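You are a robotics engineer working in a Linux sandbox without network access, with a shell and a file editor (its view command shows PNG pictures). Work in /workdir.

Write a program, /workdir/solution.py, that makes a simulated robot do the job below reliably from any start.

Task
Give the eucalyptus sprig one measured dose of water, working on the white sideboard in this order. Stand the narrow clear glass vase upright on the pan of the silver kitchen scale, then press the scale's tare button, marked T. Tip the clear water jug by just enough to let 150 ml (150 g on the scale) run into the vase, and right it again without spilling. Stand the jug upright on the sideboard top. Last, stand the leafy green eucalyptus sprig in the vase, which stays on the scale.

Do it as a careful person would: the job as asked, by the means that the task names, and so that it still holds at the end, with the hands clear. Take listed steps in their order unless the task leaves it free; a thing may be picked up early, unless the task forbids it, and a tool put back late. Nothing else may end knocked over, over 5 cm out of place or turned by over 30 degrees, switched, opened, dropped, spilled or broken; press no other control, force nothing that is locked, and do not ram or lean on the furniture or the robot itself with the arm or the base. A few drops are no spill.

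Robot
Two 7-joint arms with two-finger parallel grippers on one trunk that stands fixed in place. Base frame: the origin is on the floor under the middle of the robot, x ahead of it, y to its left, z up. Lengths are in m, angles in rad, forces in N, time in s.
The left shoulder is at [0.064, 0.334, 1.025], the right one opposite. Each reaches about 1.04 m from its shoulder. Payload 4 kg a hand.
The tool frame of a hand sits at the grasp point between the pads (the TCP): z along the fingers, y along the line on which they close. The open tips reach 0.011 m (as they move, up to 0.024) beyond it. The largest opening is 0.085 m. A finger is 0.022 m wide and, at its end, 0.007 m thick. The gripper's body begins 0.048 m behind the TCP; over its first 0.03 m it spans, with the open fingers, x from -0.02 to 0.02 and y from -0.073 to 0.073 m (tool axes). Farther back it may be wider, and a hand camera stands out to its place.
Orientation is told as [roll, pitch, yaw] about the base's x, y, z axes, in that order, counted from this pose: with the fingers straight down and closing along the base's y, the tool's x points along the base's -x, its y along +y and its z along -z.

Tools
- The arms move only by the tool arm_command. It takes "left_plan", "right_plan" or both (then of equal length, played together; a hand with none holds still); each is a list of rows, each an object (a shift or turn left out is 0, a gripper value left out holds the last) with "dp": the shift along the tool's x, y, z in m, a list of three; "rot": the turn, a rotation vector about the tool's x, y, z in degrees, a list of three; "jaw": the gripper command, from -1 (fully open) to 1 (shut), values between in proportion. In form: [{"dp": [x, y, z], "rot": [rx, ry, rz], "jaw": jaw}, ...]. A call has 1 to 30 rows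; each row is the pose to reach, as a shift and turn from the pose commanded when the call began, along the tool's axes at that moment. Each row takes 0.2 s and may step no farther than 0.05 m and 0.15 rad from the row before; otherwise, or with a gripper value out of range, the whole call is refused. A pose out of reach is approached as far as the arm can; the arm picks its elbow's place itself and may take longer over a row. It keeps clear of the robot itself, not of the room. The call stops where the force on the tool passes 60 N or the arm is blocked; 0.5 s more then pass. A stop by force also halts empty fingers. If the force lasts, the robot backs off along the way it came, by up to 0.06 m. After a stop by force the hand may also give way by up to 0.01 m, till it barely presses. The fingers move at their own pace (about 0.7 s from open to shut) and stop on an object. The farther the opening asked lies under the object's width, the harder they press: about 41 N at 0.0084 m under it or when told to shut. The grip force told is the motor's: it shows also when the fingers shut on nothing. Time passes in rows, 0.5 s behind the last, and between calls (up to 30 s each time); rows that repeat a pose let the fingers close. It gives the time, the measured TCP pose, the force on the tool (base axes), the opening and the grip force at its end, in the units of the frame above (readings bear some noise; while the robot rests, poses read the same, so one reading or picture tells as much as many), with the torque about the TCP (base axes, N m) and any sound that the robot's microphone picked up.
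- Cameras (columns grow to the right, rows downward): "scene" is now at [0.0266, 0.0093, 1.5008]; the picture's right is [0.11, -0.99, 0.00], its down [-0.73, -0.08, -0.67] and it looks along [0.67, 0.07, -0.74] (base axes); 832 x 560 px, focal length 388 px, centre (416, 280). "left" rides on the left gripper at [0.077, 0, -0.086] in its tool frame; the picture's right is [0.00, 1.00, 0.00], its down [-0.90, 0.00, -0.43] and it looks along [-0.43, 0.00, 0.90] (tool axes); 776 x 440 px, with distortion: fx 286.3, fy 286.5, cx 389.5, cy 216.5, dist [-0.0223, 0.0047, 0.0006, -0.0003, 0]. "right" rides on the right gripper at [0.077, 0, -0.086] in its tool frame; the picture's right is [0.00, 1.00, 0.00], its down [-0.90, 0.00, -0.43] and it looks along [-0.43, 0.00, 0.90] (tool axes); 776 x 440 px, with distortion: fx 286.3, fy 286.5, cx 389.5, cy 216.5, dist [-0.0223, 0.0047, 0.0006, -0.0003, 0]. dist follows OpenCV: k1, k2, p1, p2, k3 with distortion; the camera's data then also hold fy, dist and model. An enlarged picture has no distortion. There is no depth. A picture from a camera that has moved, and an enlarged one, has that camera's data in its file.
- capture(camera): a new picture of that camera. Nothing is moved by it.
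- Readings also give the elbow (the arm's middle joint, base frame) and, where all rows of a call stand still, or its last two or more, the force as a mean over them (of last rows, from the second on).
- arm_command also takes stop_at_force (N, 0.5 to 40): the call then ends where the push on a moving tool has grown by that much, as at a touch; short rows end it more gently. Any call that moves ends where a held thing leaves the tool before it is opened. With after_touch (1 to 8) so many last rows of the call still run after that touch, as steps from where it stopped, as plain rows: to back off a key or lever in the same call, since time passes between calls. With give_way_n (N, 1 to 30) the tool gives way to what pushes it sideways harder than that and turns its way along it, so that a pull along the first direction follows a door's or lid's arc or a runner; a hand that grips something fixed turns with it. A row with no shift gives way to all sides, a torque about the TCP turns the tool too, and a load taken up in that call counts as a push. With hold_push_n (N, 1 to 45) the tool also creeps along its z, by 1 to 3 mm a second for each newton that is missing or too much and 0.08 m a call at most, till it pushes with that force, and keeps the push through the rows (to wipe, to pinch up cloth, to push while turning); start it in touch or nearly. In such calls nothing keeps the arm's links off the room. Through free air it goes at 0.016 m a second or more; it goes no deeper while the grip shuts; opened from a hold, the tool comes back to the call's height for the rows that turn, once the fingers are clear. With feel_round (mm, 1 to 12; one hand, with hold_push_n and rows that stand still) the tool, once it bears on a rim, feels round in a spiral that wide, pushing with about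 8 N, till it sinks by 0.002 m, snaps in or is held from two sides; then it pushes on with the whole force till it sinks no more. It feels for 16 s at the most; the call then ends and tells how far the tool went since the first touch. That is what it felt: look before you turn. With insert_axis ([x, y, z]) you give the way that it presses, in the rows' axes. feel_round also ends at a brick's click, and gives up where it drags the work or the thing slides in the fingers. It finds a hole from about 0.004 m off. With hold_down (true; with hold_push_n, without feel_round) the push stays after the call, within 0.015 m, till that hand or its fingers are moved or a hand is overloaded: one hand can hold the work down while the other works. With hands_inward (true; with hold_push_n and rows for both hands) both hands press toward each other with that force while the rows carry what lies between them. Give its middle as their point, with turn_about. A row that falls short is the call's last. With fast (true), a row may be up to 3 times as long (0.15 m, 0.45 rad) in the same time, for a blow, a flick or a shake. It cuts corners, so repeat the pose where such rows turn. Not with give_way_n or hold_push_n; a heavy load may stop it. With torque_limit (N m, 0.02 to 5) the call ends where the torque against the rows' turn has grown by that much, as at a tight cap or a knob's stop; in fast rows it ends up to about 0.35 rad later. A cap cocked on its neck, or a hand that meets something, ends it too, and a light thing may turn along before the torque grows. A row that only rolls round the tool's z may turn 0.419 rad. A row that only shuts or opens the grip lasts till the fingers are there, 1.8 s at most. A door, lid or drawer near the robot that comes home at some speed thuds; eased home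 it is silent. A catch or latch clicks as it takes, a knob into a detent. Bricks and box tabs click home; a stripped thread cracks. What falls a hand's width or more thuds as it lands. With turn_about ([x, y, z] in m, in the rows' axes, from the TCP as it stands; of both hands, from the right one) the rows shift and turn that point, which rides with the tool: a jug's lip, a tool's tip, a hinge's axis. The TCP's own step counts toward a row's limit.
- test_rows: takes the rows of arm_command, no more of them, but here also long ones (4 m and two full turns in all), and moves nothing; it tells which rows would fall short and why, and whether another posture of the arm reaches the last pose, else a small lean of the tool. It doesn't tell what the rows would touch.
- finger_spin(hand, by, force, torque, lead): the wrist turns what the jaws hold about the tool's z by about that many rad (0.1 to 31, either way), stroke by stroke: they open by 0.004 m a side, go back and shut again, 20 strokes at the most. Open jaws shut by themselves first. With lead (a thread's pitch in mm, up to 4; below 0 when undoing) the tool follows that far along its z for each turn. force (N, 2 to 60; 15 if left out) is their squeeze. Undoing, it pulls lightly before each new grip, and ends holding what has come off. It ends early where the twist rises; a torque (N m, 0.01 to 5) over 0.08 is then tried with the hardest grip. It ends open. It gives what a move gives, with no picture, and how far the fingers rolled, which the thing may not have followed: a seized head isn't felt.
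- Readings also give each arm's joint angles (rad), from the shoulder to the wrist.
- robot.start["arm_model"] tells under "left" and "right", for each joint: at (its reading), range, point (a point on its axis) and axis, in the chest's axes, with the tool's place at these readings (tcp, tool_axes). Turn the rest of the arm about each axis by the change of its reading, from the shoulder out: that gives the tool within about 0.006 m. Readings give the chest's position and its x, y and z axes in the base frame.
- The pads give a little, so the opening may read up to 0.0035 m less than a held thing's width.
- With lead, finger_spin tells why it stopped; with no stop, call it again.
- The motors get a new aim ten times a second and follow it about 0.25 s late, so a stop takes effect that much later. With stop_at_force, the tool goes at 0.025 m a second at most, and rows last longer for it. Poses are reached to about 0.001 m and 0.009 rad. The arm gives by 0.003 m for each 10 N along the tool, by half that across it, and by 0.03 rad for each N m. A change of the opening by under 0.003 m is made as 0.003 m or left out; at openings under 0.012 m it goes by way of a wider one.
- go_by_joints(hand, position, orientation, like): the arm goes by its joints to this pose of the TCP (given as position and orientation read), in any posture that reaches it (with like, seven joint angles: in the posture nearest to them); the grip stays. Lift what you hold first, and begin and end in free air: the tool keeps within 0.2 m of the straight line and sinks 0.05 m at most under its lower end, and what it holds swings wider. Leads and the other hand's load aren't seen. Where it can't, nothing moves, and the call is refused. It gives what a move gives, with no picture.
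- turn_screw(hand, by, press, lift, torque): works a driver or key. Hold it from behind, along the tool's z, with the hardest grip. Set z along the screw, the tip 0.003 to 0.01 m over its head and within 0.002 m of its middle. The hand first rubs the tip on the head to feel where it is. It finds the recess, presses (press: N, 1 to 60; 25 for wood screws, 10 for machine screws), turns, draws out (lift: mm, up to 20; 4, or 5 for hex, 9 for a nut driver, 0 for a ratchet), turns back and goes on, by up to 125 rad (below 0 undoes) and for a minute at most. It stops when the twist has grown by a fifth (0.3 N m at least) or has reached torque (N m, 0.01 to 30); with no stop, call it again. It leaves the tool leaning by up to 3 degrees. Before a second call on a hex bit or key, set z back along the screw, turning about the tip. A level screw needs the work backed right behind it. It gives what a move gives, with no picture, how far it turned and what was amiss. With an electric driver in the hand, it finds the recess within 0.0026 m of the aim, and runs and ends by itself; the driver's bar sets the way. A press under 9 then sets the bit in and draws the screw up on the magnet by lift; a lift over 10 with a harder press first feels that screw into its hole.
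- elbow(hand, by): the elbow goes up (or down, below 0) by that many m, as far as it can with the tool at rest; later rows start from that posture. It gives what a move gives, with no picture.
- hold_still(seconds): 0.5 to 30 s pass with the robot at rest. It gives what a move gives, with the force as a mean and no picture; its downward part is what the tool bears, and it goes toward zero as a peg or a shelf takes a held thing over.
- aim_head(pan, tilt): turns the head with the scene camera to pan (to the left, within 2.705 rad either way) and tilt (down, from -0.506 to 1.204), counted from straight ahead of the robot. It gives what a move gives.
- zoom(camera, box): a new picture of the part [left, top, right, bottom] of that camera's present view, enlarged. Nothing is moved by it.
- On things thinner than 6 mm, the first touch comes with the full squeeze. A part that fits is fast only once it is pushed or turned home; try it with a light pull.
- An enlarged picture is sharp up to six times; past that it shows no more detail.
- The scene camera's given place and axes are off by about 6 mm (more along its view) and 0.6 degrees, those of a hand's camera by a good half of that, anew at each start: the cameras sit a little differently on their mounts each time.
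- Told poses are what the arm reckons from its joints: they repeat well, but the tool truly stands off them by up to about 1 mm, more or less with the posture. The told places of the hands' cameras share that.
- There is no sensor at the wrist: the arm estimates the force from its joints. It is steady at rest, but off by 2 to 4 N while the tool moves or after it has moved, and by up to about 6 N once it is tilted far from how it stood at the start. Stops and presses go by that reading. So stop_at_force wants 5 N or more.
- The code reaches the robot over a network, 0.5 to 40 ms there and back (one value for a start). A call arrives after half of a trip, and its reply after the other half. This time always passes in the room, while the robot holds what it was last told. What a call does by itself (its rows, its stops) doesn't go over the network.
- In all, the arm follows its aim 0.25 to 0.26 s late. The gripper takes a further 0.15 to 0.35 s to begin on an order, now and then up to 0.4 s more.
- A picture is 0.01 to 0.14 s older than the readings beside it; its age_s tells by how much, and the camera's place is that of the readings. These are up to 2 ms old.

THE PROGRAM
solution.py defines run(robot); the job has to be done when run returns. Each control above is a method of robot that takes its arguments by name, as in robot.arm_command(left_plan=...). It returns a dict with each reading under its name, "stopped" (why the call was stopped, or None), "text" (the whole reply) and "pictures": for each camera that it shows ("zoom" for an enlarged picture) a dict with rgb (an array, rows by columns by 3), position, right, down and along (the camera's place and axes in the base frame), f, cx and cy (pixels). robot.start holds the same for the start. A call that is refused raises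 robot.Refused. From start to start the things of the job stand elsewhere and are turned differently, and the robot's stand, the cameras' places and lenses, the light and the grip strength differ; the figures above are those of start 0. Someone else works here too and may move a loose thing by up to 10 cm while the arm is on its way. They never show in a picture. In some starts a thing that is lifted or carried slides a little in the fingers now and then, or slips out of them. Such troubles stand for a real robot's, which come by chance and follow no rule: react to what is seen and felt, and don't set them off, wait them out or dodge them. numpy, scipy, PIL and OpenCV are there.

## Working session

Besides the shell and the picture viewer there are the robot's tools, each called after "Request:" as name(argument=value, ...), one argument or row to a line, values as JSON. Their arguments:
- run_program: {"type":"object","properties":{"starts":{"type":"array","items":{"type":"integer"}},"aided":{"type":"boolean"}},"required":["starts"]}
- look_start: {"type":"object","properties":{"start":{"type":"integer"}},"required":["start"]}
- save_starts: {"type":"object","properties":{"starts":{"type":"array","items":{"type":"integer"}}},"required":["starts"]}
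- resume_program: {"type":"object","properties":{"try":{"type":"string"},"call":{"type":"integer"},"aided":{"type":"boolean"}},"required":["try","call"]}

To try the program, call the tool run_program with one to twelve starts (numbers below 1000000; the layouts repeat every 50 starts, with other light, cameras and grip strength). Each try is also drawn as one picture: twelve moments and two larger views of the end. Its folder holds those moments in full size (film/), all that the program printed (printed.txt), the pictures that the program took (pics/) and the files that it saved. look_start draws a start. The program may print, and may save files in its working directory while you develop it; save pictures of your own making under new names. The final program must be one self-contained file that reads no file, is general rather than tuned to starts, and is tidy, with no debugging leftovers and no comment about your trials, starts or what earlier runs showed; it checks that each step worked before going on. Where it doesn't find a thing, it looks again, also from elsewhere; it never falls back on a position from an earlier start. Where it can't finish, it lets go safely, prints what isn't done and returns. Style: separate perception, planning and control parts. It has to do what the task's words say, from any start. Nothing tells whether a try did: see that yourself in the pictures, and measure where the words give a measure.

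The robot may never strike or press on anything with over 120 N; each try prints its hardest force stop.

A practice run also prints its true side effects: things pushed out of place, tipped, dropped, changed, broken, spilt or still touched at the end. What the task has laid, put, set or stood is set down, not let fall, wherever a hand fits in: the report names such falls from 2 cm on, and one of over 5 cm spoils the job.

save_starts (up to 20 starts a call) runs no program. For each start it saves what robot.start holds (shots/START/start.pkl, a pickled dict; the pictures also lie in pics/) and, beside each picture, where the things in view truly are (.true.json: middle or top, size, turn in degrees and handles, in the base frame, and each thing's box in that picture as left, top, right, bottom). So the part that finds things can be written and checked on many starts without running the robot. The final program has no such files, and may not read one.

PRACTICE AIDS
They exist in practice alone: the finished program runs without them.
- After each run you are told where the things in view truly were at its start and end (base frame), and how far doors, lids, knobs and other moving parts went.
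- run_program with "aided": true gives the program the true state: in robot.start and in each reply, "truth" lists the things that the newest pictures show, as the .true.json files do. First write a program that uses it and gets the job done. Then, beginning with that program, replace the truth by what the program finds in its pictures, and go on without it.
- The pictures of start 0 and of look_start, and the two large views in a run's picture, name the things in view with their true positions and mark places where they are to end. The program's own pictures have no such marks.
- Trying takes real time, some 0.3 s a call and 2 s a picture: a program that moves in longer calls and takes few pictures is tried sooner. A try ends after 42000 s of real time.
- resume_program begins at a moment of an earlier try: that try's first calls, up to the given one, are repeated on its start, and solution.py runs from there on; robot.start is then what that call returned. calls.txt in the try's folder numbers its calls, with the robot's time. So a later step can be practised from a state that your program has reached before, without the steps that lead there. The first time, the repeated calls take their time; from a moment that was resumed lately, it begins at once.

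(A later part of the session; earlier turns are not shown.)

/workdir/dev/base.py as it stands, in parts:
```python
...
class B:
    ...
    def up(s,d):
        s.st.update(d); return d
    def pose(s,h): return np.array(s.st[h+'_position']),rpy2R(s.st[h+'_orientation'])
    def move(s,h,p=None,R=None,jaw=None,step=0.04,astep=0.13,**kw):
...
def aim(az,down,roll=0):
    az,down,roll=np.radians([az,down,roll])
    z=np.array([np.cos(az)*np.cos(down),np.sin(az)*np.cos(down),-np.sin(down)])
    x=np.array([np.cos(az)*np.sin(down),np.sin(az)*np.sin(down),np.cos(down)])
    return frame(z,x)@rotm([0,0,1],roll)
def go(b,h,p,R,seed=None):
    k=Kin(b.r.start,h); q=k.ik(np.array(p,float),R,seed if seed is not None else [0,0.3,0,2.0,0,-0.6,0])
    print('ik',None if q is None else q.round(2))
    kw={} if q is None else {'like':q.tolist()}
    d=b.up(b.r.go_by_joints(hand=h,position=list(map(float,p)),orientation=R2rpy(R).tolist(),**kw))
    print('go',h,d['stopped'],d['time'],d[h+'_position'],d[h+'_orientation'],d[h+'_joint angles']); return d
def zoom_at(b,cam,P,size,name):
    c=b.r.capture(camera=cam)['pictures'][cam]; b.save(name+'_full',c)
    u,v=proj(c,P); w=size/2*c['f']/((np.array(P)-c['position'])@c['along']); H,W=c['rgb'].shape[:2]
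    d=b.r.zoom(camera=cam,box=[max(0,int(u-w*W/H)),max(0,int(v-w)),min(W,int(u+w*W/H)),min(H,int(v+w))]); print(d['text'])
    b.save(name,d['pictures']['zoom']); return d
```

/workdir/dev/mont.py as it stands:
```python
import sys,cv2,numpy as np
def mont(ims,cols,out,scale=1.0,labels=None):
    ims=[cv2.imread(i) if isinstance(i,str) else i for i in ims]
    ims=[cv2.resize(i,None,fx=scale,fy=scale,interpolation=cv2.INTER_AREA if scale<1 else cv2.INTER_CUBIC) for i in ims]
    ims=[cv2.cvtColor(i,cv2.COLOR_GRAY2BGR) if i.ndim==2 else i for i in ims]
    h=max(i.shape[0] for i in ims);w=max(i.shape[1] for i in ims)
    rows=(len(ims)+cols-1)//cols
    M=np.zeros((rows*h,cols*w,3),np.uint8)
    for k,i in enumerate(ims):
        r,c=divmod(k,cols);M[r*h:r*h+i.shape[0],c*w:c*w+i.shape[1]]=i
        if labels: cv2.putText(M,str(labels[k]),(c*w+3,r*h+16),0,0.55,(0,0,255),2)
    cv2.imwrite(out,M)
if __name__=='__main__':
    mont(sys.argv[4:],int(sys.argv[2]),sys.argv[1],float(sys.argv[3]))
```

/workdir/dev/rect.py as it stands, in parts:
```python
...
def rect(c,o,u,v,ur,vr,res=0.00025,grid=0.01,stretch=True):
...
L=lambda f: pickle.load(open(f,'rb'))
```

View /workdir/dev/v/a.png

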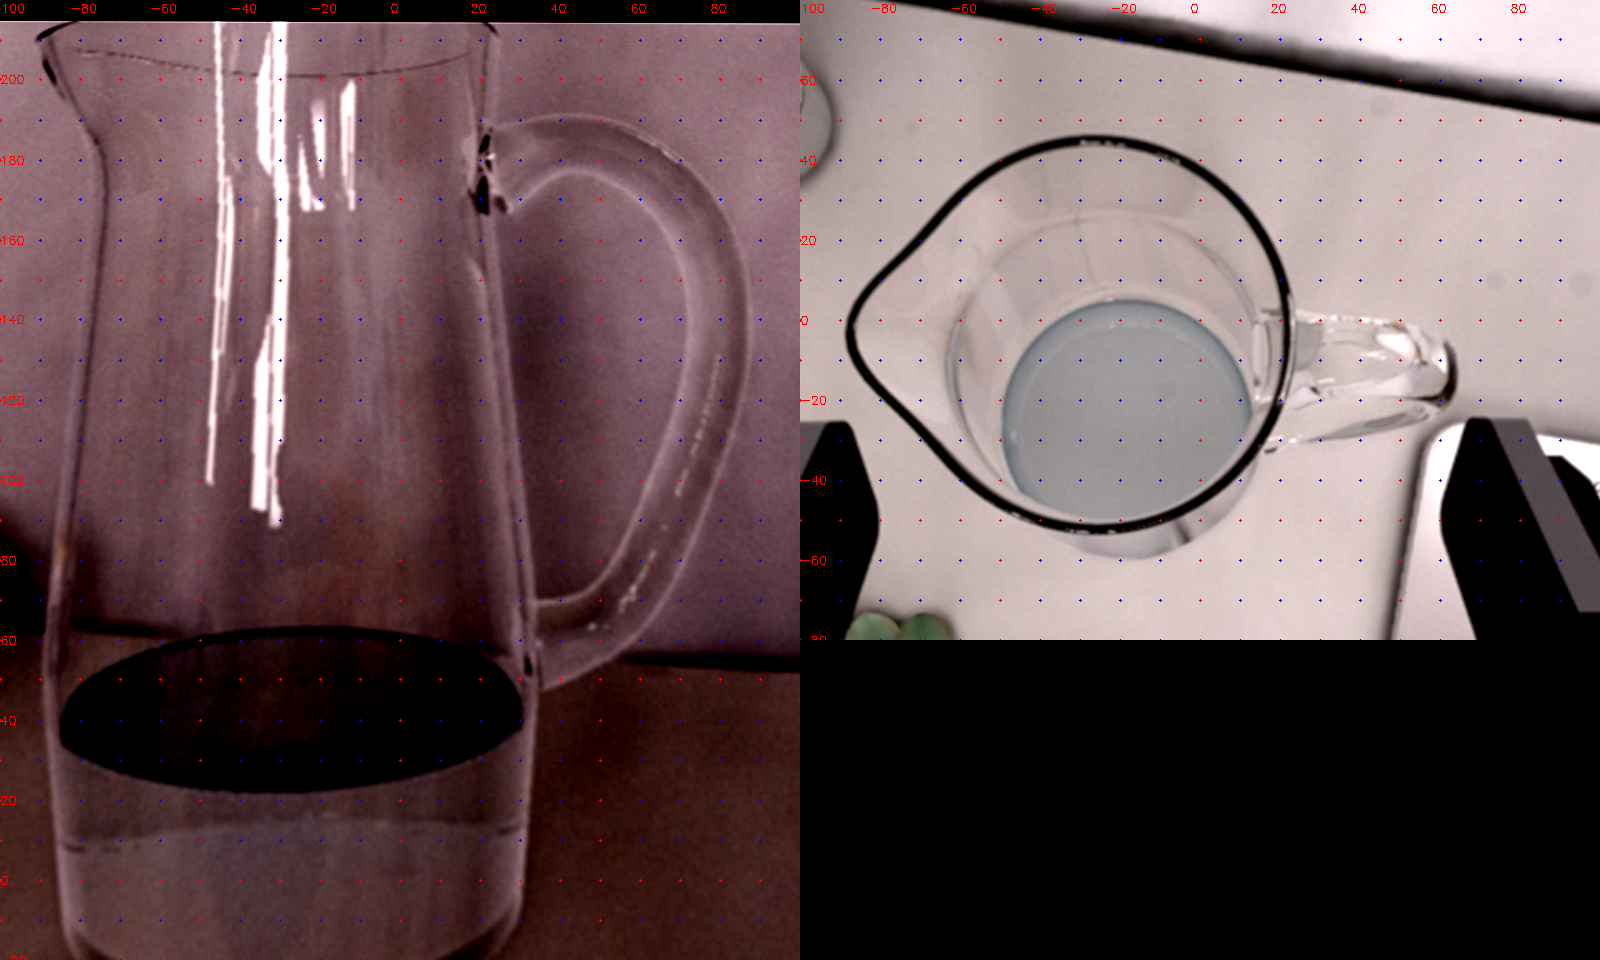

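View /workdir/dev/v/b.png

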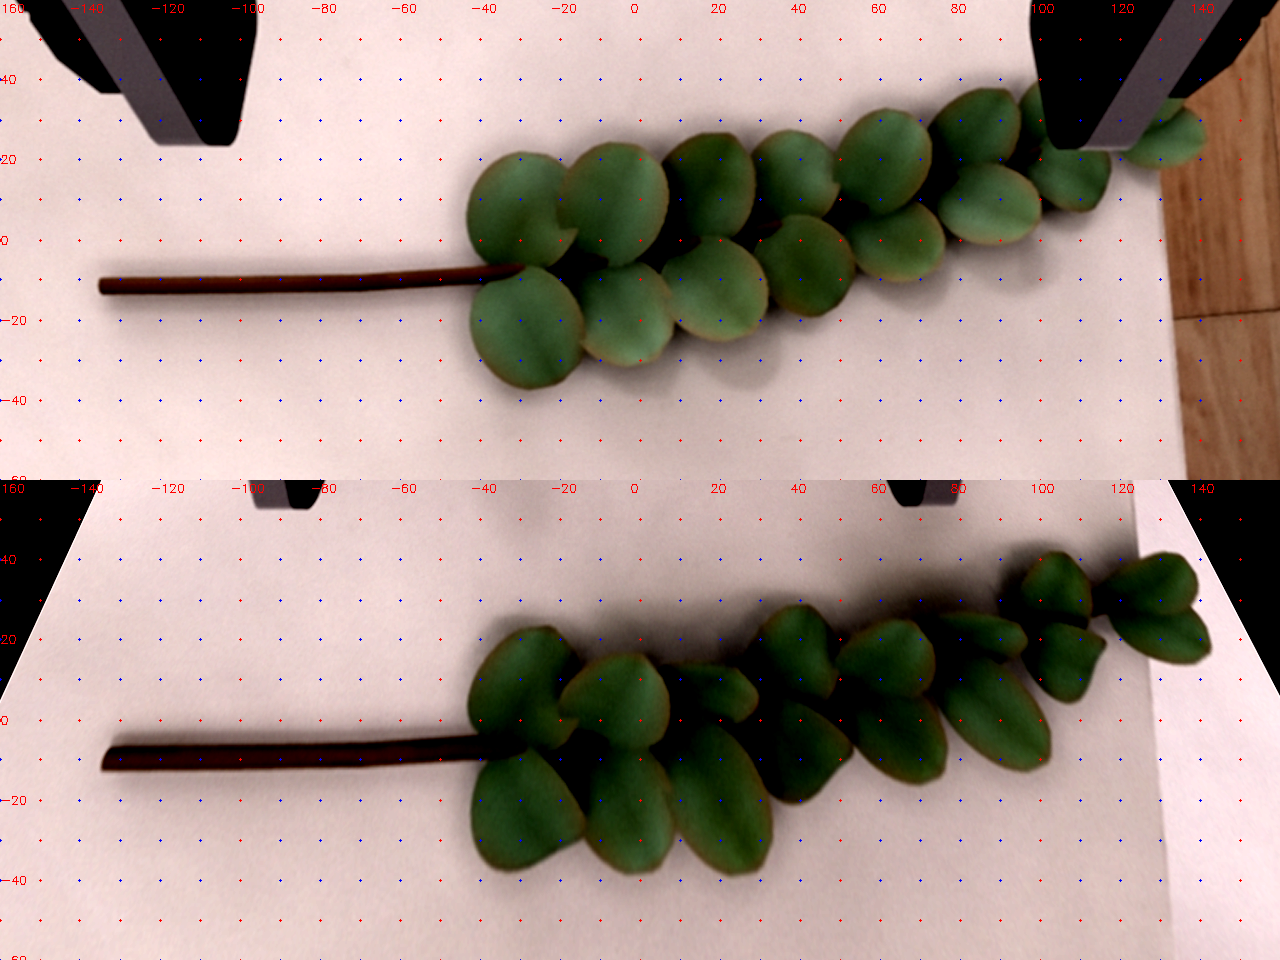

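```bash
cd /workdir; cat >> dev/base.py <<'E'
def truth(b,name,cap=True):
    d=b.r.capture(camera='scene') if cap else b.st
    for t in d['truth']:
        if t['name']==name: return t
def jaw(b,h,j):
    d=b.up(b.r.arm_command(**{h+'_plan':[{'jaw':j}]})); print('jaw',d[h+'_gripper_width'],d[h+'_gripper_force'],d['stopped'],d['time']); return d
def ft(b,h,tag=''):
    d=b.up(b.r.hold_still(seconds=0.6)); print(tag,'F',d[h+'_force'],d[h+'_ft_torque'],'w',d[h+'_gripper_width'],d[h+'_gripper_force'],'p',d[h+'_position'],[l for l in d['text'].split('\n') if 'mean' in l or 'sound' in l])
E
cat dev/base.py - > solution.py <<'E'
def run(robot):
    b=B(robot)
    T={t['name']:t for t in robot.start['truth']}
    V=np.array(T['glass vase']['centre']); Pn=np.array(T['kitchen scale pan']['top']); Bt=np.array(T['kitchen scale tare button']['handles'][0])
    b.up(robot.aim_head(pan=0.05,tilt=0.65))
    go(b,'left',[0.5,0.45,1.05],aim(0,45))
    go(b,'right',[0.5,-0.35,1.05],aim(0,45))
    R=aim(0,25); G=V+[0,0,0.01]
    b.move('right',G-0.1*R[:,2],R); zoom_at(b,'right',V,0.22,'vase'); print(b.st['right_joint angles'])
    b.move('right',G,R,step=0.02); ft(b,'right','pre'); jaw(b,'right',1); ft(b,'right','grip')
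    b.move('right',G+[0,0,0.05],R,step=0.02); ft(b,'right','lift'); print(truth(b,'glass vase'))
    R=aim(20,25); Q=np.r_[Pn[:2],G[2]+0.018]
    b.move('right',Q+[0,0,0.03],R); b.move('right',Q+[0,0,0.008],R); ft(b,'right','above')
    d=b.move('right',Q+[0,0,-0.005],R,step=0.002,stop_at_force=5); print(d['text']); print(truth(b,'glass vase'))
    jaw(b,'right',-1); b.move('right',Q-0.14*R[:,2],R)
    zoom_at(b,'scene',Bt+[0,0.04,0],0.12,'disp0')
    jaw(b,'right',1); R=aim(20,60); b.move('right',Bt-0.022*R[:,2]+[0,0,0.03],R)
    zoom_at(b,'right',Bt,0.1,'btn')
    d=b.move('right',Bt-0.022*R[:,2]+[0,0,-0.005],R,step=0.003,stop_at_force=7); print(d['text']); print(truth(b,'kitchen scale tare button'))
    zoom_at(b,'scene',Bt+[0,0.04,0],0.12,'disp1')
    b.move('right',Bt-0.06*R[:,2]+[0,0,0.02],R); b.move('right',[0.5,-0.3,1.0],aim(30,45),jaw=-1)
    zoom_at(b,'scene',Bt+[0,0.04,0],0.12,'disp2')
    J=truth(b,'water jug'); H=np.array(J['handles'][0]); R=aim(J['yaw']-90,0)
    b.move('left',H-0.11*R[:,2]+[0,0,0.05],R,jaw=0); print(b.st['left_joint angles'])
    b.move('left',H-0.1*R[:,2],R); robot.capture(camera='left')
    b.move('left',H,R,step=0.02); robot.capture(camera='left'); ft(b,'left','pre'); print(b.st['left_joint angles'])
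    jaw(b,'left',1); ft(b,'left','grip'); print(truth(b,'water jug'))
    for z in (0.01,0.02,0.04):
        b.move('left',H+[0,0,z],R,step=0.005); ft(b,'left','lift'); print(truth(b,'water jug'))
    robot.hold_still(seconds=5); print(truth(b,'water jug')); robot.capture(camera='left')
E
```

```text
(no output)
```

Request:
run_program(
  starts=[21],
  aided=true,
)

```text
start 21: the program ran to its end; ended at 73 s after 56 calls; force stops 0; side effects: jug is still touched; picture: runs/005_start21/film.png
truly, at the start (base frame, m): glass vase middle [0.69, -0.246, 0.9], turned 26.0 degrees; kitchen scale pan top [0.728, 0.028, 0.838], turned -90.0 degrees; kitchen scale tare button middle [0.624, -0.027, 0.839], slid to -0.0 (shut 0.0, open 0.002); water jug middle [0.768, 0.238, 0.925], turned 68.0 degrees; sideboard top top [0.762, -0.15, 0.82], turned -90.0 degrees; eucalyptus sprig middle [0.674, 0.42, 0.828], turned -174.0 degrees
truly, at the end (base frame, m): glass vase middle [0.73, 0.03, 0.918], turned 43.0 degrees; kitchen scale pan top [0.728, 0.028, 0.838], turned -90.0 degrees; kitchen scale tare button middle [0.624, -0.027, 0.839], slid to -0.0 (shut 0.0, open 0.002); water jug middle [0.772, 0.245, 0.951], turned 68.0 degrees; sideboard top top [0.762, -0.15, 0.82], turned -90.0 degrees; eucalyptus sprig middle [0.674, 0.42, 0.828], turned -174.0 degrees; dial middle [0.91, 0.458, 0.868], turned to 0.0 degrees (shut 0.0, open 355.0); kitchen timer middle [0.91, 0.458, 0.837], turned 180.0 degrees; press platen middle [0.75, -0.5, 0.925], slid to 0.0 (shut 0.0, open 0.06); kitchen scale middle [0.71, 0.028, 0.829], turned -90.0 degrees; press wheel middle [0.75, -0.505, 1.114], turned to 0.0 degrees (shut 0.0, open 2400.0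); glue bottle middle [0.86, -0.142, 0.907], turned -100.0 degrees; top sideboard drawer middle [0.694, -0.15, 0.646], slid to 0.0 (shut 0.0, open 0.328)
truly, parts that move: kitchen scale tare button slides from 0 (shut) to 2 (open) mm: -0 at the start, -0 to 1.3 on the way, -0 at the end; dial turns from 0 (shut) to 355 (open) degrees: 0 at the start, 0 to 0 on the way, 0 at the end; press wheel turns from 0 (shut) to 2400 (open) degrees: 0 at the start, 0 to 0 on the way, 0 at the end; press platen slides from 0 (shut) to 60 (open) mm: 0 at the start, 0 to 0 on the way, 0 at the end; top sideboard drawer slides from 0 (shut) to 328 (open) mm: 0 at the start, 0 to 0 on the way, 0 at the end
nts allow a turn about the tool's z of: [3.84, -4.189]
chest position: [0.0, 0.0, 1.0248]
chest axes: [[1.0, 0.0, 0.0001], [0.0, 1.0, 0.0], [-0.0001, 0.0, 1.0]]
head pan, tilt: [0.052, 0.651]
heard: click
stopped in row 11 (right hand): the force on the tool changed by as much as was asked; the commanded pose now lies on the row's line, as far along as the tool got
{'name': 'kitchen scale tare button', 'centre': [0.624, -0.027, 0.838], 'handles': [[0.624, -0.027, 0.839]], 'moves': 'slides', 'axis': [0.0, 0.0, -1.0], 'now': 0.0013, 'shut_open': [0.0, 0.002]}
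9.79 times; it has an f, cx and cy of its own
9.82 times; it has an f, cx and cy of its own
[-0.367, 0.826, 0.026, 2.101, 0.777, -1.433, -0.166]
pre F [3.5, -1.9, -1.6] [-0.11, -0.19, 0.05] w 0.0422 0.0 p [0.7981, 0.3134, 0.9535] ['left_mean force: [3.42, -1.95, -1.55]', 'right_mean force: [1.75, 0.62, 1.37]']
[-0.236, 1.009, -0.023, 1.787, 0.639, -1.278, -0.183]
jaw 0.0156 39.5 None 58.6
grip F [2.6, -4.5, 0.2] [-0.8, 0.13, 0.08] w 0.0156 39.7 p [0.7979, 0.3124, 0.9538] ['left_mean force: [2.7, -4.6, -0.13]', 'right_mean force: [1.75, 0.63, 1.38]']
{'name': 'water jug', 'centre': [0.768, 0.239, 0.925], 'size': [0.175, 0.119, 0.21], 'yaw': 68.0, 'tilt': 0, 'foot_top_z': [0.82, 1.03], 'handles': [[0.799, 0.313, 0.954]]}
lift F [2.5, -3.8, -5.7] [-0.77, -0.35, 0.18] w 0.0148 39.9 p [0.7978, 0.3134, 0.9628] ['left_mean force: [2.56, -3.81, -5.7]', 'right_mean force: [1.72, 0.65, 1.43]']
{'name': 'water jug', 'centre': [0.769, 0.241, 0.929], 'size': [0.175, 0.119, 0.21], 'yaw': 68.0, 'tilt': 3, 'foot_top_z': [0.819, 1.039], 'handles': [[0.799, 0.314, 0.962]]}
lift F [2.9, -1.8, -11.8] [0.48, -0.54, -0.01] w 0.0148 40.0 p [0.7983, 0.3135, 0.9725] ['left_mean force: [2.85, -1.89, -11.68]', 'right_mean force: [1.7, 0.62, 1.45]']
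{'name': 'water jug', 'centre': [0.77, 0.243, 0.933], 'size': [0.175, 0.119, 0.21], 'yaw': 68.0, 'tilt': 7, 'foot_top_z': [0.818, 1.049], 'handles': [[0.799, 0.314, 0.972]]}
lift F [4.1, -1.8, -14.4] [0.81, -0.71, 0.07] w 0.0163 40.1 p [0.7982, 0.3135, 0.9934] ['left_mean force: [4.1, -1.77, -14.49]', 'right_mean force: [1.67, 0.61, 1.5]']
{'name': 'water jug', 'centre': [0.772, 0.245, 0.951], 'size': [0.175, 0.119, 0.21], 'yaw': 68.0, 'tilt': 10, 'foot_top_z': [0.832, 1.069], 'handles': [[0.799, 0.315, 0.993]]}
{'name': 'water jug', 'centre': [0.772, 0.245, 0.951], 'size': [0.175, 0.119, 0.21], 'yaw': 68.0, 'tilt': 10, 'foot_top_z': [0.832, 1.069], 'handles': [[0.799, 0.315, 0.993]]}
```

```bash
cd /workdir/runs/005_start21; grep -v -e '^left_' -e chest -e elbow printed.txt | head -48; cd pics;  python3 /workdir/dev/mont.py /workdir/dev/v/a.png 3 0.7 *zoom.png $(ls *left.png | tail -3) $(ls *scene.png | tail -1)
```

```text
ik [-0.47 -0.02  0.03  2.19  2.18 -0.43 -1.85]
go left None 14.4 [0.4998, 0.4498, 1.0502] [0.002, 0.785, 3.138] [-0.431, -0.021, 0.072, 2.189, 2.178, -0.431, -1.85]
ik [ 0.27 -0.11  0.33  2.26 -0.09  0.2   0.15]
go right None 22.2 [0.5, -0.3501, 1.0504] [-0.002, 0.786, 3.134] [0.22, -0.106, 0.284, 2.26, -0.105, 0.201, 0.162]
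1.43 times; it has an f, cx and cy of its own
[0.45, 0.517, 0.187, 2.426, -0.276, -0.909, -0.031]
pre F [2.8, 1.0, 1.1] [-0.22, 0.55, 0.01] w 0.0851 0.0 p [0.6903, -0.2458, 0.9105] ['left_mean force: [3.47, -1.11, -0.09]', 'right_mean force: [2.72, 0.99, 1.18]']
jaw 0.0718 39.9 None 28.5
grip F [2.4, 0.8, 1.4] [-0.21, 0.64, -0.03] w 0.0718 39.5 p [0.6901, -0.2457, 0.9106] ['left_mean force: [3.47, -1.09, -0.08]', 'right_mean force: [2.72, 0.74, 1.42]']
lift F [3.9, 1.7, -2.1] [-0.25, 0.56, -0.18] w 0.0718 39.5 p [0.6903, -0.2456, 0.9596] ['left_mean force: [3.85, -0.92, -0.43]', 'right_mean force: [3.89, 1.77, -2.33]']
{'name': 'glass vase', 'centre': [0.69, -0.245, 0.949], 'size': [0.085, 0.085, 0.16], 'yaw': 26.0, 'tilt': 1, 'foot_top_z': [0.869, 1.03]}
above F [3.6, 1.3, -2.0] [-0.44, 0.73, 0.05] w 0.0707 35.8 p [0.7285, 0.0268, 0.9358] ['left_mean force: [3.23, -0.36, -0.2]', 'right_mean force: [3.6, 1.31, -2.11]']
STOPPED stopped in row 7 (right hand): the force on the tool changed by as much as was asked; the commanded pose now lies on the row's line, as far along as the tool got
time: 37.8
right_position: [0.7282, 0.0282, 0.9279]
right_orientation: [-0.018, 1.143, -2.803]
right_force: [2.8, 0.6, -0.5]
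right_ft_torque: [-0.29, 0.5, 0.08]
right_gripper_width: 0.0707
right_gripper_force: 36.2
right_joint angles: [0.644, 0.806, 0.115, 1.74, -0.297, -0.545, 0.086]
right joints allow a turn about the tool's z of: [5.934, -6.109]
head pan, tilt: [0.052, 0.651]
stopped in row 7 (right hand): the force on the tool changed by as much as was asked; the commanded pose now lies on the row's line, as far along as the tool got
{'name': 'glass vase', 'centre': [0.73, 0.029, 0.918], 'size': [0.085, 0.085, 0.16], 'yaw': 42.0, 'tilt': 0, 'foot_top_z': [0.838, 0.998]}
jaw 0.0851 0.1 None 39.0
9.82 times; it has an f, cx and cy of its own
jaw 0.0 31.9 None 42.3
2.43 times; it has an f, cx and cy of its own
STOPPED stopped in row 11 (right hand): the force on the tool changed by as much as was asked; the commanded pose now lies on the row's line, as far along as the tool got
time: 46.7
right_position: [0.6134, -0.031, 0.865]
right_orientation: [-0.002, 0.525, -2.793]
right_force: [1.4, 0.2, 2.2]
right_ft_torque: [-0.12, 0.52, 0.03]
right_gripper_width: 0.0
right_gripper_force: 29.8
right_joint angles: [0.784, 0.674, 0.377, 1.723, -0.496, 0.288, 0.244]
right joints allow a turn about the tool's z of: [3.84, -4.189]
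head pan, tilt: [0.052, 0.651]
heard: click
stopped in row 11 (right hand): the force on the tool changed by as much as was asked; the commanded pose now lies on the row's line, as far along as the tool got
{'name': 'kitchen scale tare button', 'centre': [0.624, -0.027, 0.838], 'handles': [[0.624, -0.027, 0.839]], 'moves': 'slides', 'axis': [0.0, 0.0, -1.0], 'now': 0.0013, 'shut_open': [0.0, 0.002]}
9.79 times; it has an f, cx and cy of its own
9.82 times; it has an f, cx and cy of its own
[-0.367, 0.826, 0.026, 2.101, 0.777, -1.433, -0.166]
pre F [3.5, -1.9, -1.6] [-0.11, -0.19, 0.05] w 0.0422 0.0 p [0.7981, 0.3134, 0.9535] ['left_mean force: [3.42, -1.95, -1.55]', 'right_mean force: [1.75, 0.62, 1.37]']
[-0.236, 1.009, -0.023, 1.787, 0.639, -1.278, -0.183]
```

View /workdir/dev/v/a.png

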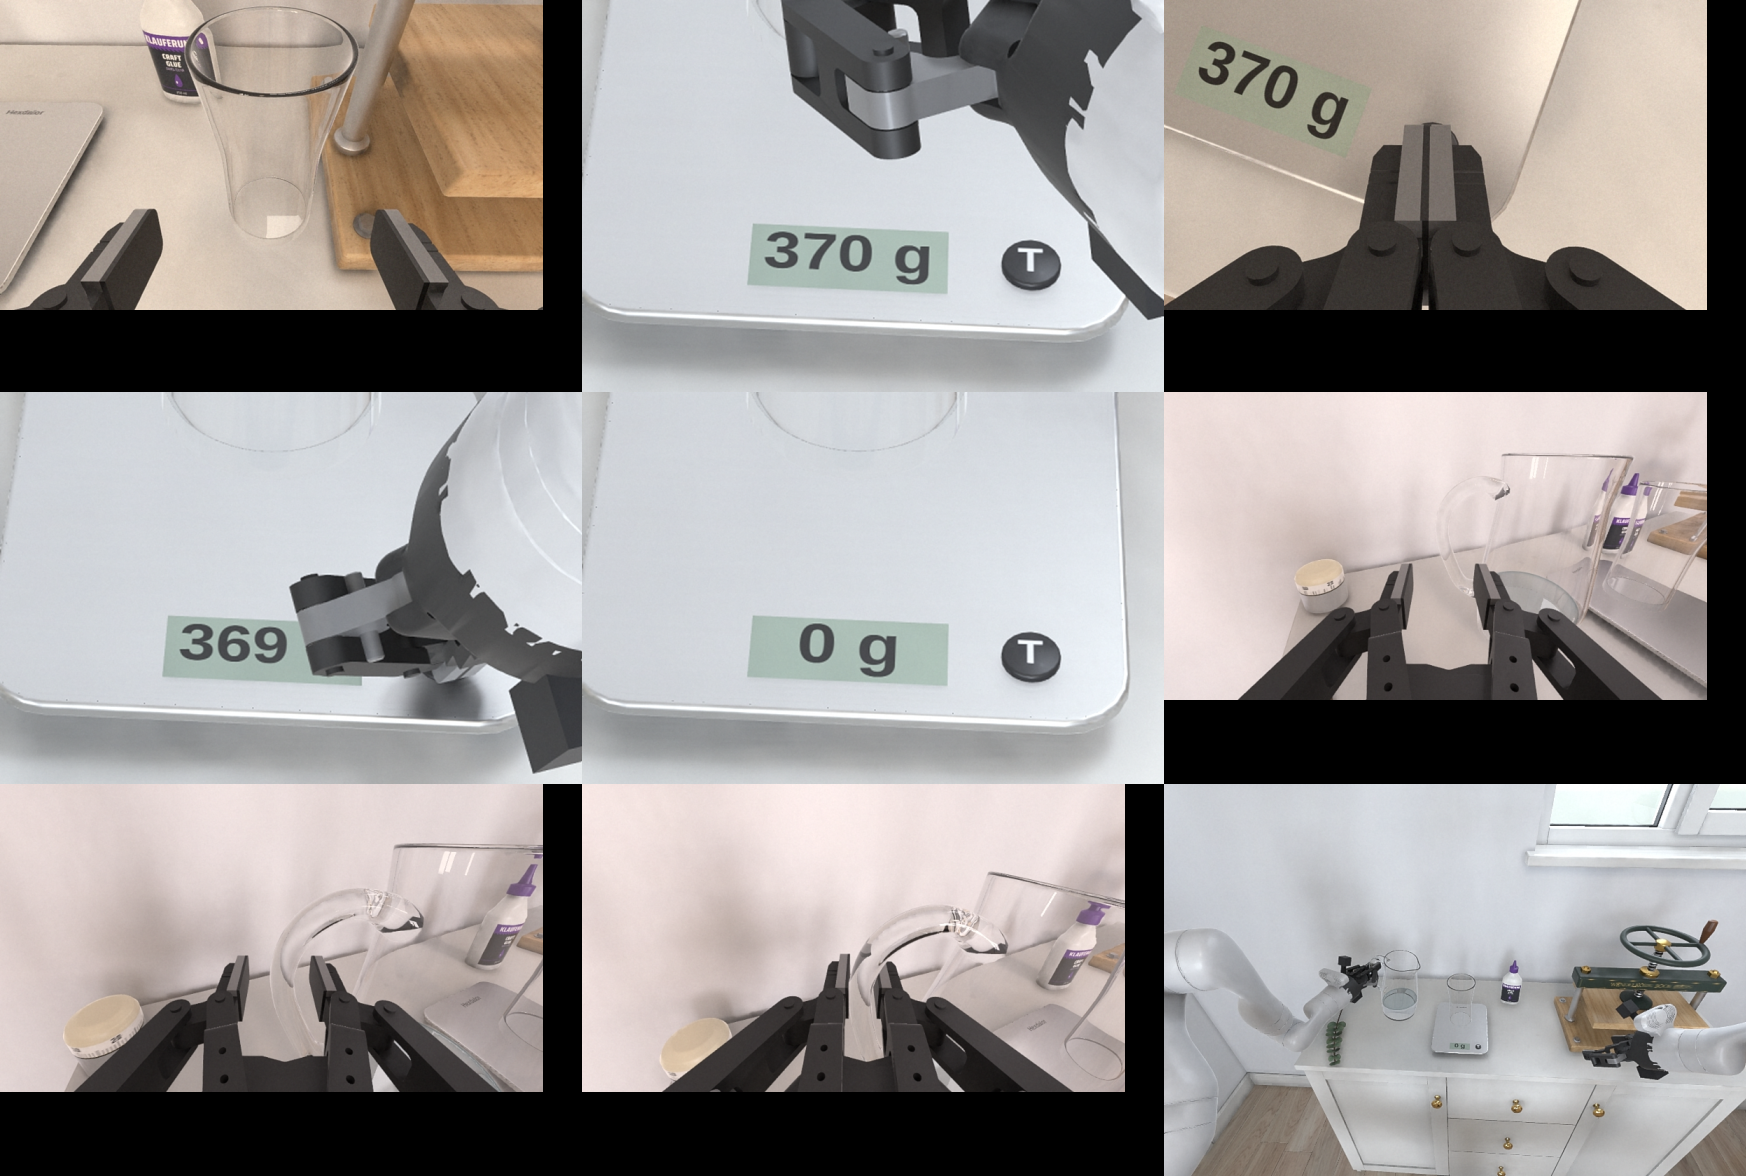

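Request:
resume_program(
  try="005_start21",
  call=56,
  aided=true,
)

```text
start 21: the program ran to its end; ended at 181 s after 121 calls; force stops 0; side effects: spilled 6 ml or g; jug is still touched; picture: runs/006_start21/film.png
truly, at the start (base frame, m): glass vase middle [0.69, -0.246, 0.9], turned 26.0 degrees; kitchen scale pan top [0.728, 0.028, 0.838], turned -90.0 degrees; kitchen scale tare button middle [0.624, -0.027, 0.839], slid to -0.0 (shut 0.0, open 0.002); water jug middle [0.768, 0.238, 0.925], turned 68.0 degrees; sideboard top top [0.762, -0.15, 0.82], turned -90.0 degrees; eucalyptus sprig middle [0.674, 0.42, 0.828], turned -174.0 degrees
truly, at the end (base frame, m): glass vase middle [0.73, 0.03, 0.918], turned 43.0 degrees; kitchen scale pan top [0.728, 0.028, 0.838], turned -90.0 degrees; kitchen scale tare button middle [0.624, -0.027, 0.839], slid to -0.0 (shut 0.0, open 0.002); water jug middle [0.793, 0.184, 0.979], turned 70.0 degrees; sideboard top top [0.762, -0.15, 0.82], turned -90.0 degrees; eucalyptus sprig middle [0.674, 0.42, 0.828], turned -174.0 degrees; kitchen scale middle [0.71, 0.028, 0.829], turned -90.0 degrees; dial middle [0.91, 0.458, 0.868], turned to 0.0 degrees (shut 0.0, open 355.0); kitchen timer middle [0.91, 0.458, 0.837], turned 180.0 degrees; glue bottle middle [0.86, -0.142, 0.907], turned -100.0 degrees; top sideboard drawer middle [0.694, -0.15, 0.646], slid to 0.0 (shut 0.0, open 0.328)
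truly, parts that move: kitchen scale tare button slides from 0 (shut) to 2 (open) mm: -0 at the start, -0 to 1.3 on the way, -0 at the end; dial turns from 0 (shut) to 355 (open) degrees: 0 at the start, 0 to 0 on the way, 0 at the end; press wheel turns from 0 (shut) to 2400 (open) degrees: 0 at the start, 0 to 0 on the way, 0 at the end; press platen slides from 0 (shut) to 60 (open) mm: 0 at the start, 0 to 0 on the way, 0 at the end; top sideboard drawer slides from 0 (shut) to 328 (open) mm: 0 at the start, 0 to 0 on the way, 0 at the end
.0148 [-0.42, 0.01, -0.1] [5.4, -1.6, -11.4]
[]
[]
[]
roll 82 128.5
sag 5.6 lip [0.0605 0.1736 0.0025] world [0.735 0.04  1.024] 88 0.0148 [-0.48, 0.04, -0.15] [4.7, -0.3, -11.1]
[]
[]
[]
roll 84 136.3
sag 5.5 lip [0.0612 0.1738 0.0018] world [0.734 0.041 1.021] 90 0.0148 [-0.28, 0.14, 0.28] [5.0, -2.7, -9.1]
[]
[]
[]
roll 86 143.4
sag 5.5 lip [0.0609 0.1729 0.0024] world [0.734 0.041 1.024] 92 0.0148 [-0.48, -0.08, 0.1] [5.3, -2.9, -10.6]
[]
[]
[]
roll 88 150.6
sag 5.4 lip [0.0611 0.1729 0.0019] world [0.734 0.042 1.022] 94 0.0148 [-0.48, 0.06, -0.08] [5.2, -1.3, -10.4]
[]
[]
[]
roll 90 157.7
sag 5.4 lip [0.0617 0.173  0.002 ] world [0.735 0.04  1.023] 96 0.0148 [-0.4, 0.02, 0.13] [5.6, -2.2, -9.3]
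[]
[]
[]
roll 92 164.8
sag 5.0 lip [0.0623 0.1727 0.0018] world [0.734 0.04  1.024] 98 0.0148 [-0.53, 0.19, 0.12] [4.8, -1.9, -8.4]
[]
[]
[]
[{'name': 'glass vase', 'centre': [0.73, 0.03, 0.918], 'size': [0.085, 0.085, 0.16], 'yaw': 43.0, 'tilt': 0, 'foot_top_z': [0.838, 0.998]}, {'name': 'kitchen scale pan', 'top': [0.728, 0.028, 0.838], 'size': [0.146, 0.14], 'yaw': -90.0}, {'name': 'kitchen scale tare button', 'centre': [0.624, -0.027, 0.839], 'handles': [[0.624, -0.027, 0.841]], 'moves': 'slides', 'axis': [0.0, 0.0, -1.0], 'now': -0.0, 'shut_open': [0.0, 0.002]}, {'name': 'water jug', 'centre': [0.77, 0.128, 1.123], 'size': [0.175, 0.119, 0.21], 'yaw': -122.0, 'tilt': 98, 'foot_top_z': [1.02, 1.226], 'handles': [[0.754, 0.092, 1.199]]}, {'name': 'sideboard top', 'top': [0.762, -0.15, 0.82], 'size': [1.24, 0.428], 'yaw': -90.0}, {'name': 'eucalyptus sprig', 'centre': [0.674, 0.42, 0.828], 'size': [0.273, 0.083, 0.016], 'yaw': -174.0, 'tilt': 0, 'foot_top_z': [0.819, 0.836]}, {'name': 'kitchen scale', 'centre': [0.71, 0.028, 0.829], 'size': [0.17, 0.22, 0.018], 'yaw': -90.0, 'tilt': 0, 'foot_top_z': [0.82, 0.838]}, {'name': 'glue bottle', 'centre': [0.86, -0.142, 0.907], 'size': [0.066, 0.042, 0.175], 'yaw': -100.0, 'tilt': 0, 'foot_top_z': [0.82, 0.995]}, {'name': 'top sideboard drawer', 'centre': [0.694, -0.15, 0.646], 'handles': [[0.53, -0.15, 0.677]], 'moves': 'slides', 'axis': [-1.0, 0.0, 0.0], 'now': 0.0, 'shut_open': [0.0, 0.328]}]
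sag 6.1 lip [0.0593 0.1741 0.0021] world [0.738 0.052 1.035] 62 0.0144 [-0.01, -0.15, 0.2] [5.0, -2.3, -8.6]
sag 6.8 lip [0.0568 0.1751 0.0025] world [0.744 0.066 1.055] 37 0.0148 [0.31, -0.12, 0.29] [3.9, -2.8, -7.7]
sag 7.9 lip [0.054  0.1756 0.0035] world [0.76  0.103 1.084] 1 0.0148 [0.62, -0.49, 0.16] [5.7, -2.2, -9.1]
```

```bash
cd /workdir/runs/006_start21; grep -e '^sag' -e '^roll' printed.txt; python3 - <<'E'
import sys,glob; sys.path.insert(0,'/workdir/dev')
from rect import *
fs=sorted(glob.glob('d*.pkl'))
ims=[rect(L(f),[.624,.02,.838],[0,-1,0],[1,0,0],(-.05,.05),(-.025,.025),0.0005,0,False) for f in fs]
mont(ims,6,'/workdir/dev/v/a.png',1,fs)
fs=sorted(glob.glob('r*.pkl'))[3::2]
mont([L(f)['rgb'][...,::-1] for f in fs]+[sorted(glob.glob('pics/*scene.png'))[-6]],2,'/workdir/dev/v/b.png',0.9,fs+[''])
E
```

```text
sag 10.2 lip [0.0441 0.1775 0.0014] world [0.733 0.149 1.04 ] 10 0.0163 [0.81, -0.72, 0.07] [4.1, -1.7, -14.4]
sag 34.0 lip [-0.03    0.1796  0.0049] world [0.762 0.102 1.01 ] 35 0.0285 [0.69, -0.32, -0.03] [4.7, 0.2, -12.6]
sag 8.8 lip [0.0512 0.1766 0.0023] world [0.728 0.034 1.139] 38 0.0152 [0.36, -0.57, 0.1] [4.1, -1.8, -14.5]
sag 6.3 lip [0.0589 0.1739 0.0019] world [0.735 0.042 1.046] 61 0.0148 [-0.08, -0.1, 0.13] [3.1, -2.0, -13.1]
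roll 60 88.5
sag 5.8 lip [0.0599 0.1735 0.0017] world [0.735 0.042 1.024] 67 0.0144 [-0.17, -0.11, 0.12] [4.6, -1.7, -13.0]
roll 64 91.9
sag 5.5 lip [0.061  0.1729 0.0019] world [0.733 0.042 1.023] 71 0.0144 [-0.22, -0.11, 0.19] [4.0, -2.7, -13.7]
roll 68 95.5
sag 6.1 lip [0.0595 0.1743 0.0017] world [0.736 0.041 1.021] 74 0.0148 [-0.25, 0.0, 0.14] [5.2, -2.9, -12.4]
roll 72 98.9
sag 5.7 lip [0.0603 0.1735 0.0022] world [0.734 0.041 1.023] 78 0.0148 [-0.28, 0.05, 0.08] [3.9, -2.4, -12.8]
roll 76 107.2
sag 5.6 lip [0.0608 0.173  0.0023] world [0.733 0.042 1.024] 82 0.0148 [-0.38, 0.04, 0.08] [5.2, -1.8, -11.7]
roll 78 114.3
sag 5.0 lip [0.062  0.1727 0.002 ] world [0.735 0.039 1.024] 84 0.0148 [-0.3, 0.15, -0.06] [4.6, -0.9, -11.2]
roll 80 121.4
sag 6.0 lip [0.0599 0.1741 0.0025] world [0.735 0.043 1.022] 86 0.0148 [-0.42, 0.01, -0.1] [5.4, -1.6, -11.4]
roll 82 128.5
sag 5.6 lip [0.0605 0.1736 0.0025] world [0.735 0.04  1.024] 88 0.0148 [-0.48, 0.04, -0.15] [4.7, -0.3, -11.1]
roll 84 136.3
sag 5.5 lip [0.0612 0.1738 0.0018] world [0.734 0.041 1.021] 90 0.0148 [-0.28, 0.14, 0.28] [5.0, -2.7, -9.1]
roll 86 143.4
sag 5.5 lip [0.0609 0.1729 0.0024] world [0.734 0.041 1.024] 92 0.0148 [-0.48, -0.08, 0.1] [5.3, -2.9, -10.6]
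roll 88 150.6
sag 5.4 lip [0.0611 0.1729 0.0019] world [0.734 0.042 1.022] 94 0.0148 [-0.48, 0.06, -0.08] [5.2, -1.3, -10.4]
roll 90 157.7
sag 5.4 lip [0.0617 0.173  0.002 ] world [0.735 0.04  1.023] 96 0.0148 [-0.4, 0.02, 0.13] [5.6, -2.2, -9.3]
roll 92 164.8
sag 5.0 lip [0.0623 0.1727 0.0018] world [0.734 0.04  1.024] 98 0.0148 [-0.53, 0.19, 0.12] [4.8, -1.9, -8.4]
sag 6.1 lip [0.0593 0.1741 0.0021] world [0.738 0.052 1.035] 62 0.0144 [-0.01, -0.15, 0.2] [5.0, -2.3, -8.6]
sag 6.8 lip [0.0568 0.1751 0.0025] world [0.744 0.066 1.055] 37 0.0148 [0.31, -0.12, 0.29] [3.9, -2.8, -7.7]
sag 7.9 lip [0.054  0.1756 0.0035] world [0.76  0.103 1.084] 1 0.0148 [0.62, -0.49, 0.16] [5.7, -2.2, -9.1]
```

View /workdir/dev/v/a.png

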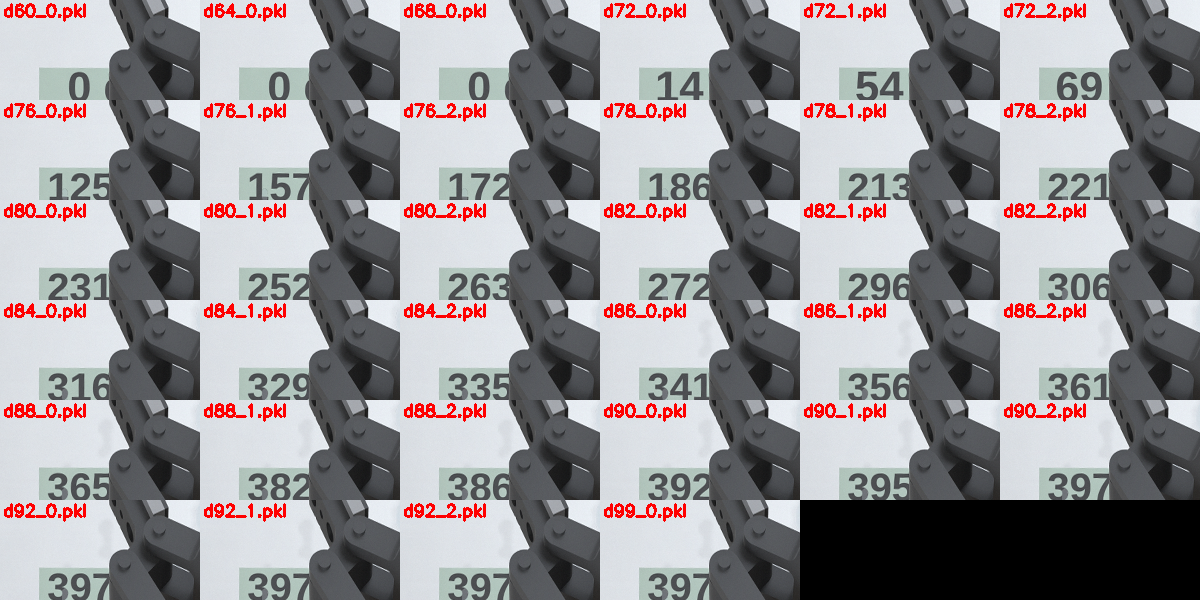

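View /workdir/dev/v/b.png

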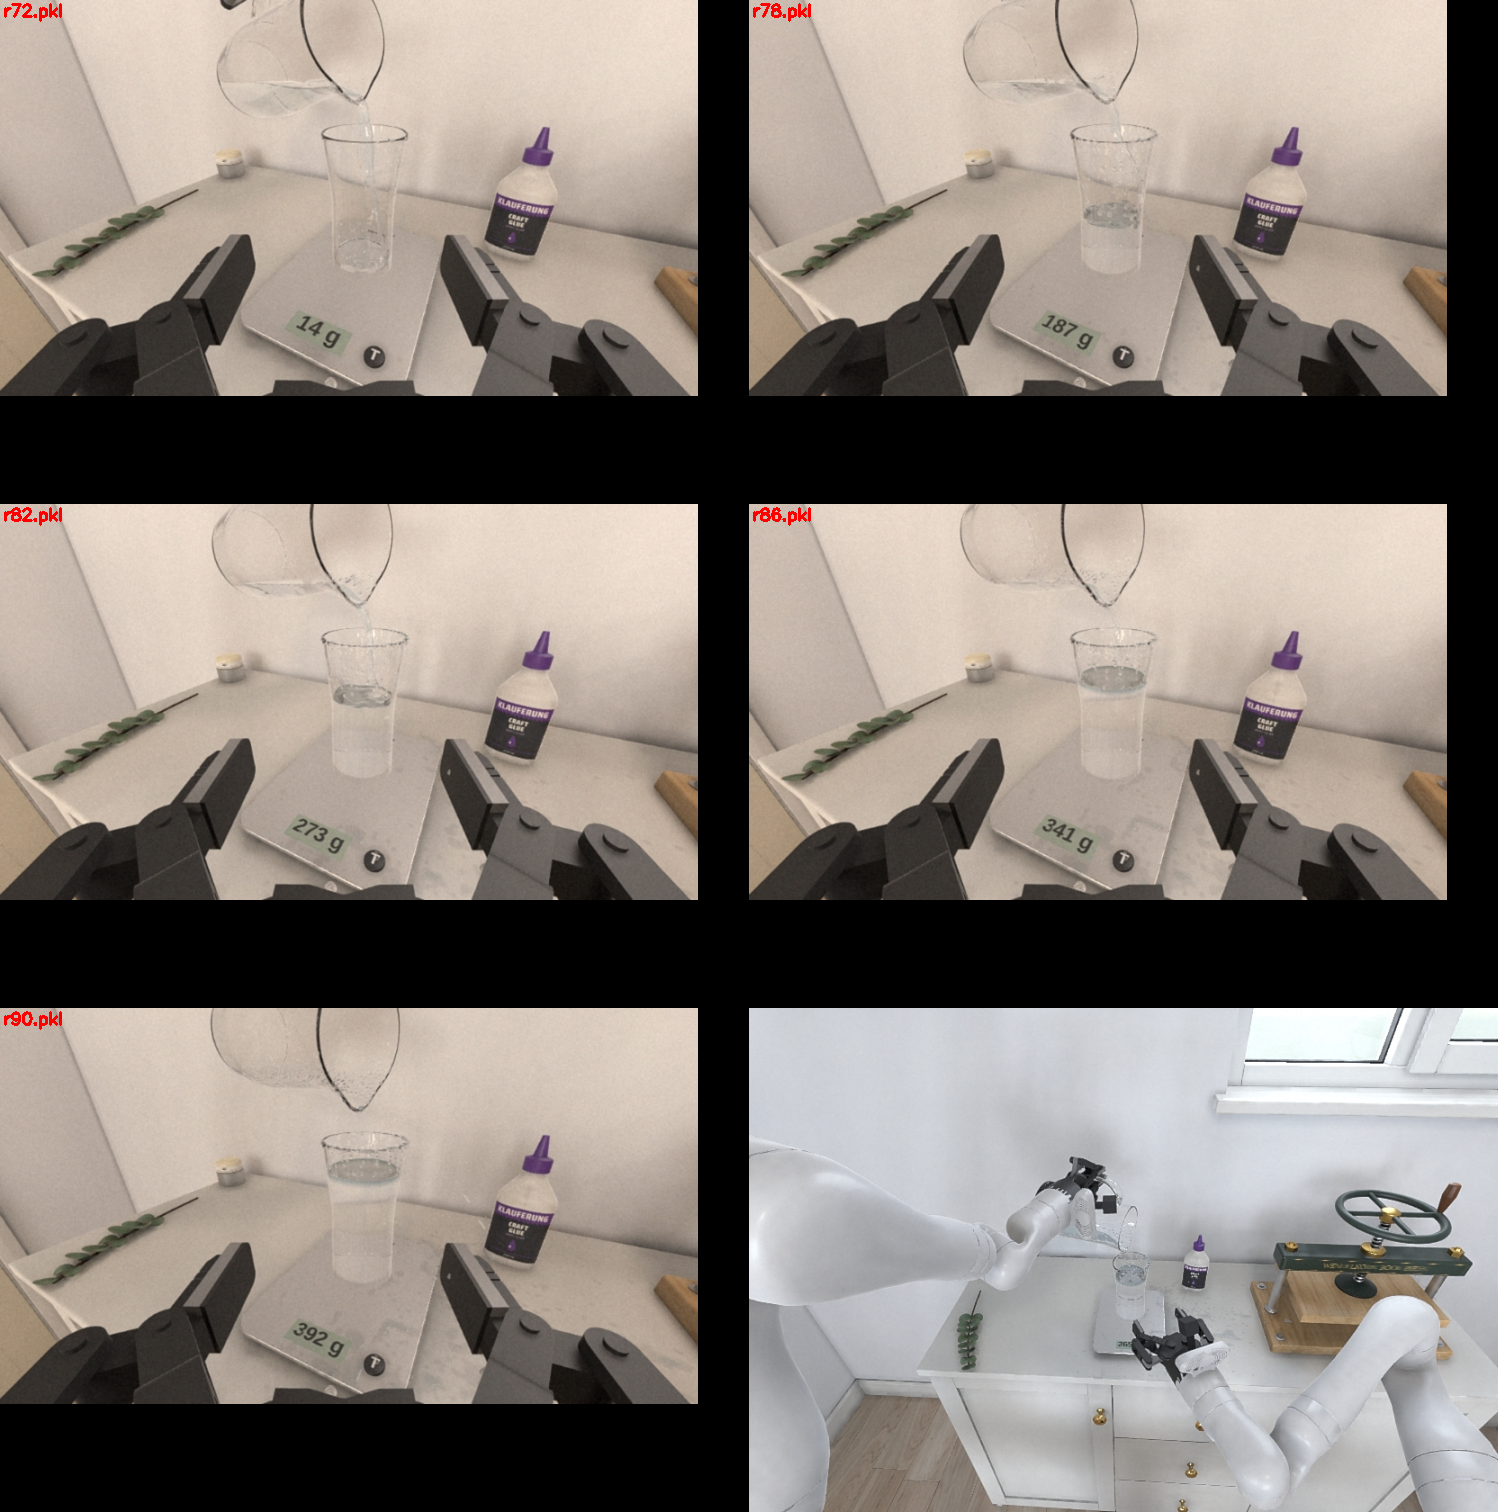

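```bash
cd /workdir; cat >> dev/base.py <<'E'
def sag(b,tag=''):
    J=truth(b,'water jug',False); p,R=b.pose('left'); cc,hh=jugpose(J)
    print(tag,'t',b.st['time'],'tilt',J['tilt'],'yaw',J['yaw'],'hand pt',(R.T@(cc+hh-p)).round(3),'foot',J['foot_top_z'][0],'w',b.st['left_gripper_width'],b.st['left_gripper_force'],b.st['left_ft_torque'],b.st['left_force'][2])
E
cat dev/base.py - > solution.py <<'E'
def run(robot):
    b=B(robot)
    b.up(robot.aim_head(pan=0.05,tilt=0.65))
    J=truth(b,'water jug'); H=np.array(J['handles'][0]); R=aim(J['yaw']-90,0)
    go(b,'left',H-0.11*R[:,2]+[0,0,0.13],R); jaw(b,'left',0)
    b.move('left',H-0.1*R[:,2],R)
    J=truth(b,'water jug'); H=np.array(J['handles'][0]); R=aim(J['yaw']-90,0)
    b.move('left',H-0.1*R[:,2],R)
    b.move('left',H,R,step=0.02); sag(b,'pre')
    jaw(b,'left',1); sag(b,'grip'); R=aim(J['yaw']-90,0,-8)
    for z,st in ((0.02,.005),(0.05,.005),(0.07,.005),(0.1,.01),(0.06,.01),(0.11,.015),(0.06,.015),(0.12,.03),(0.06,.03),(0.15,.048),(0.06,.048)):
        b.move('left',H+[0,0,z],R,step=st); sag(b,'z%.2f %.3f'%(z,st))
E
```

```text
(no output)
```

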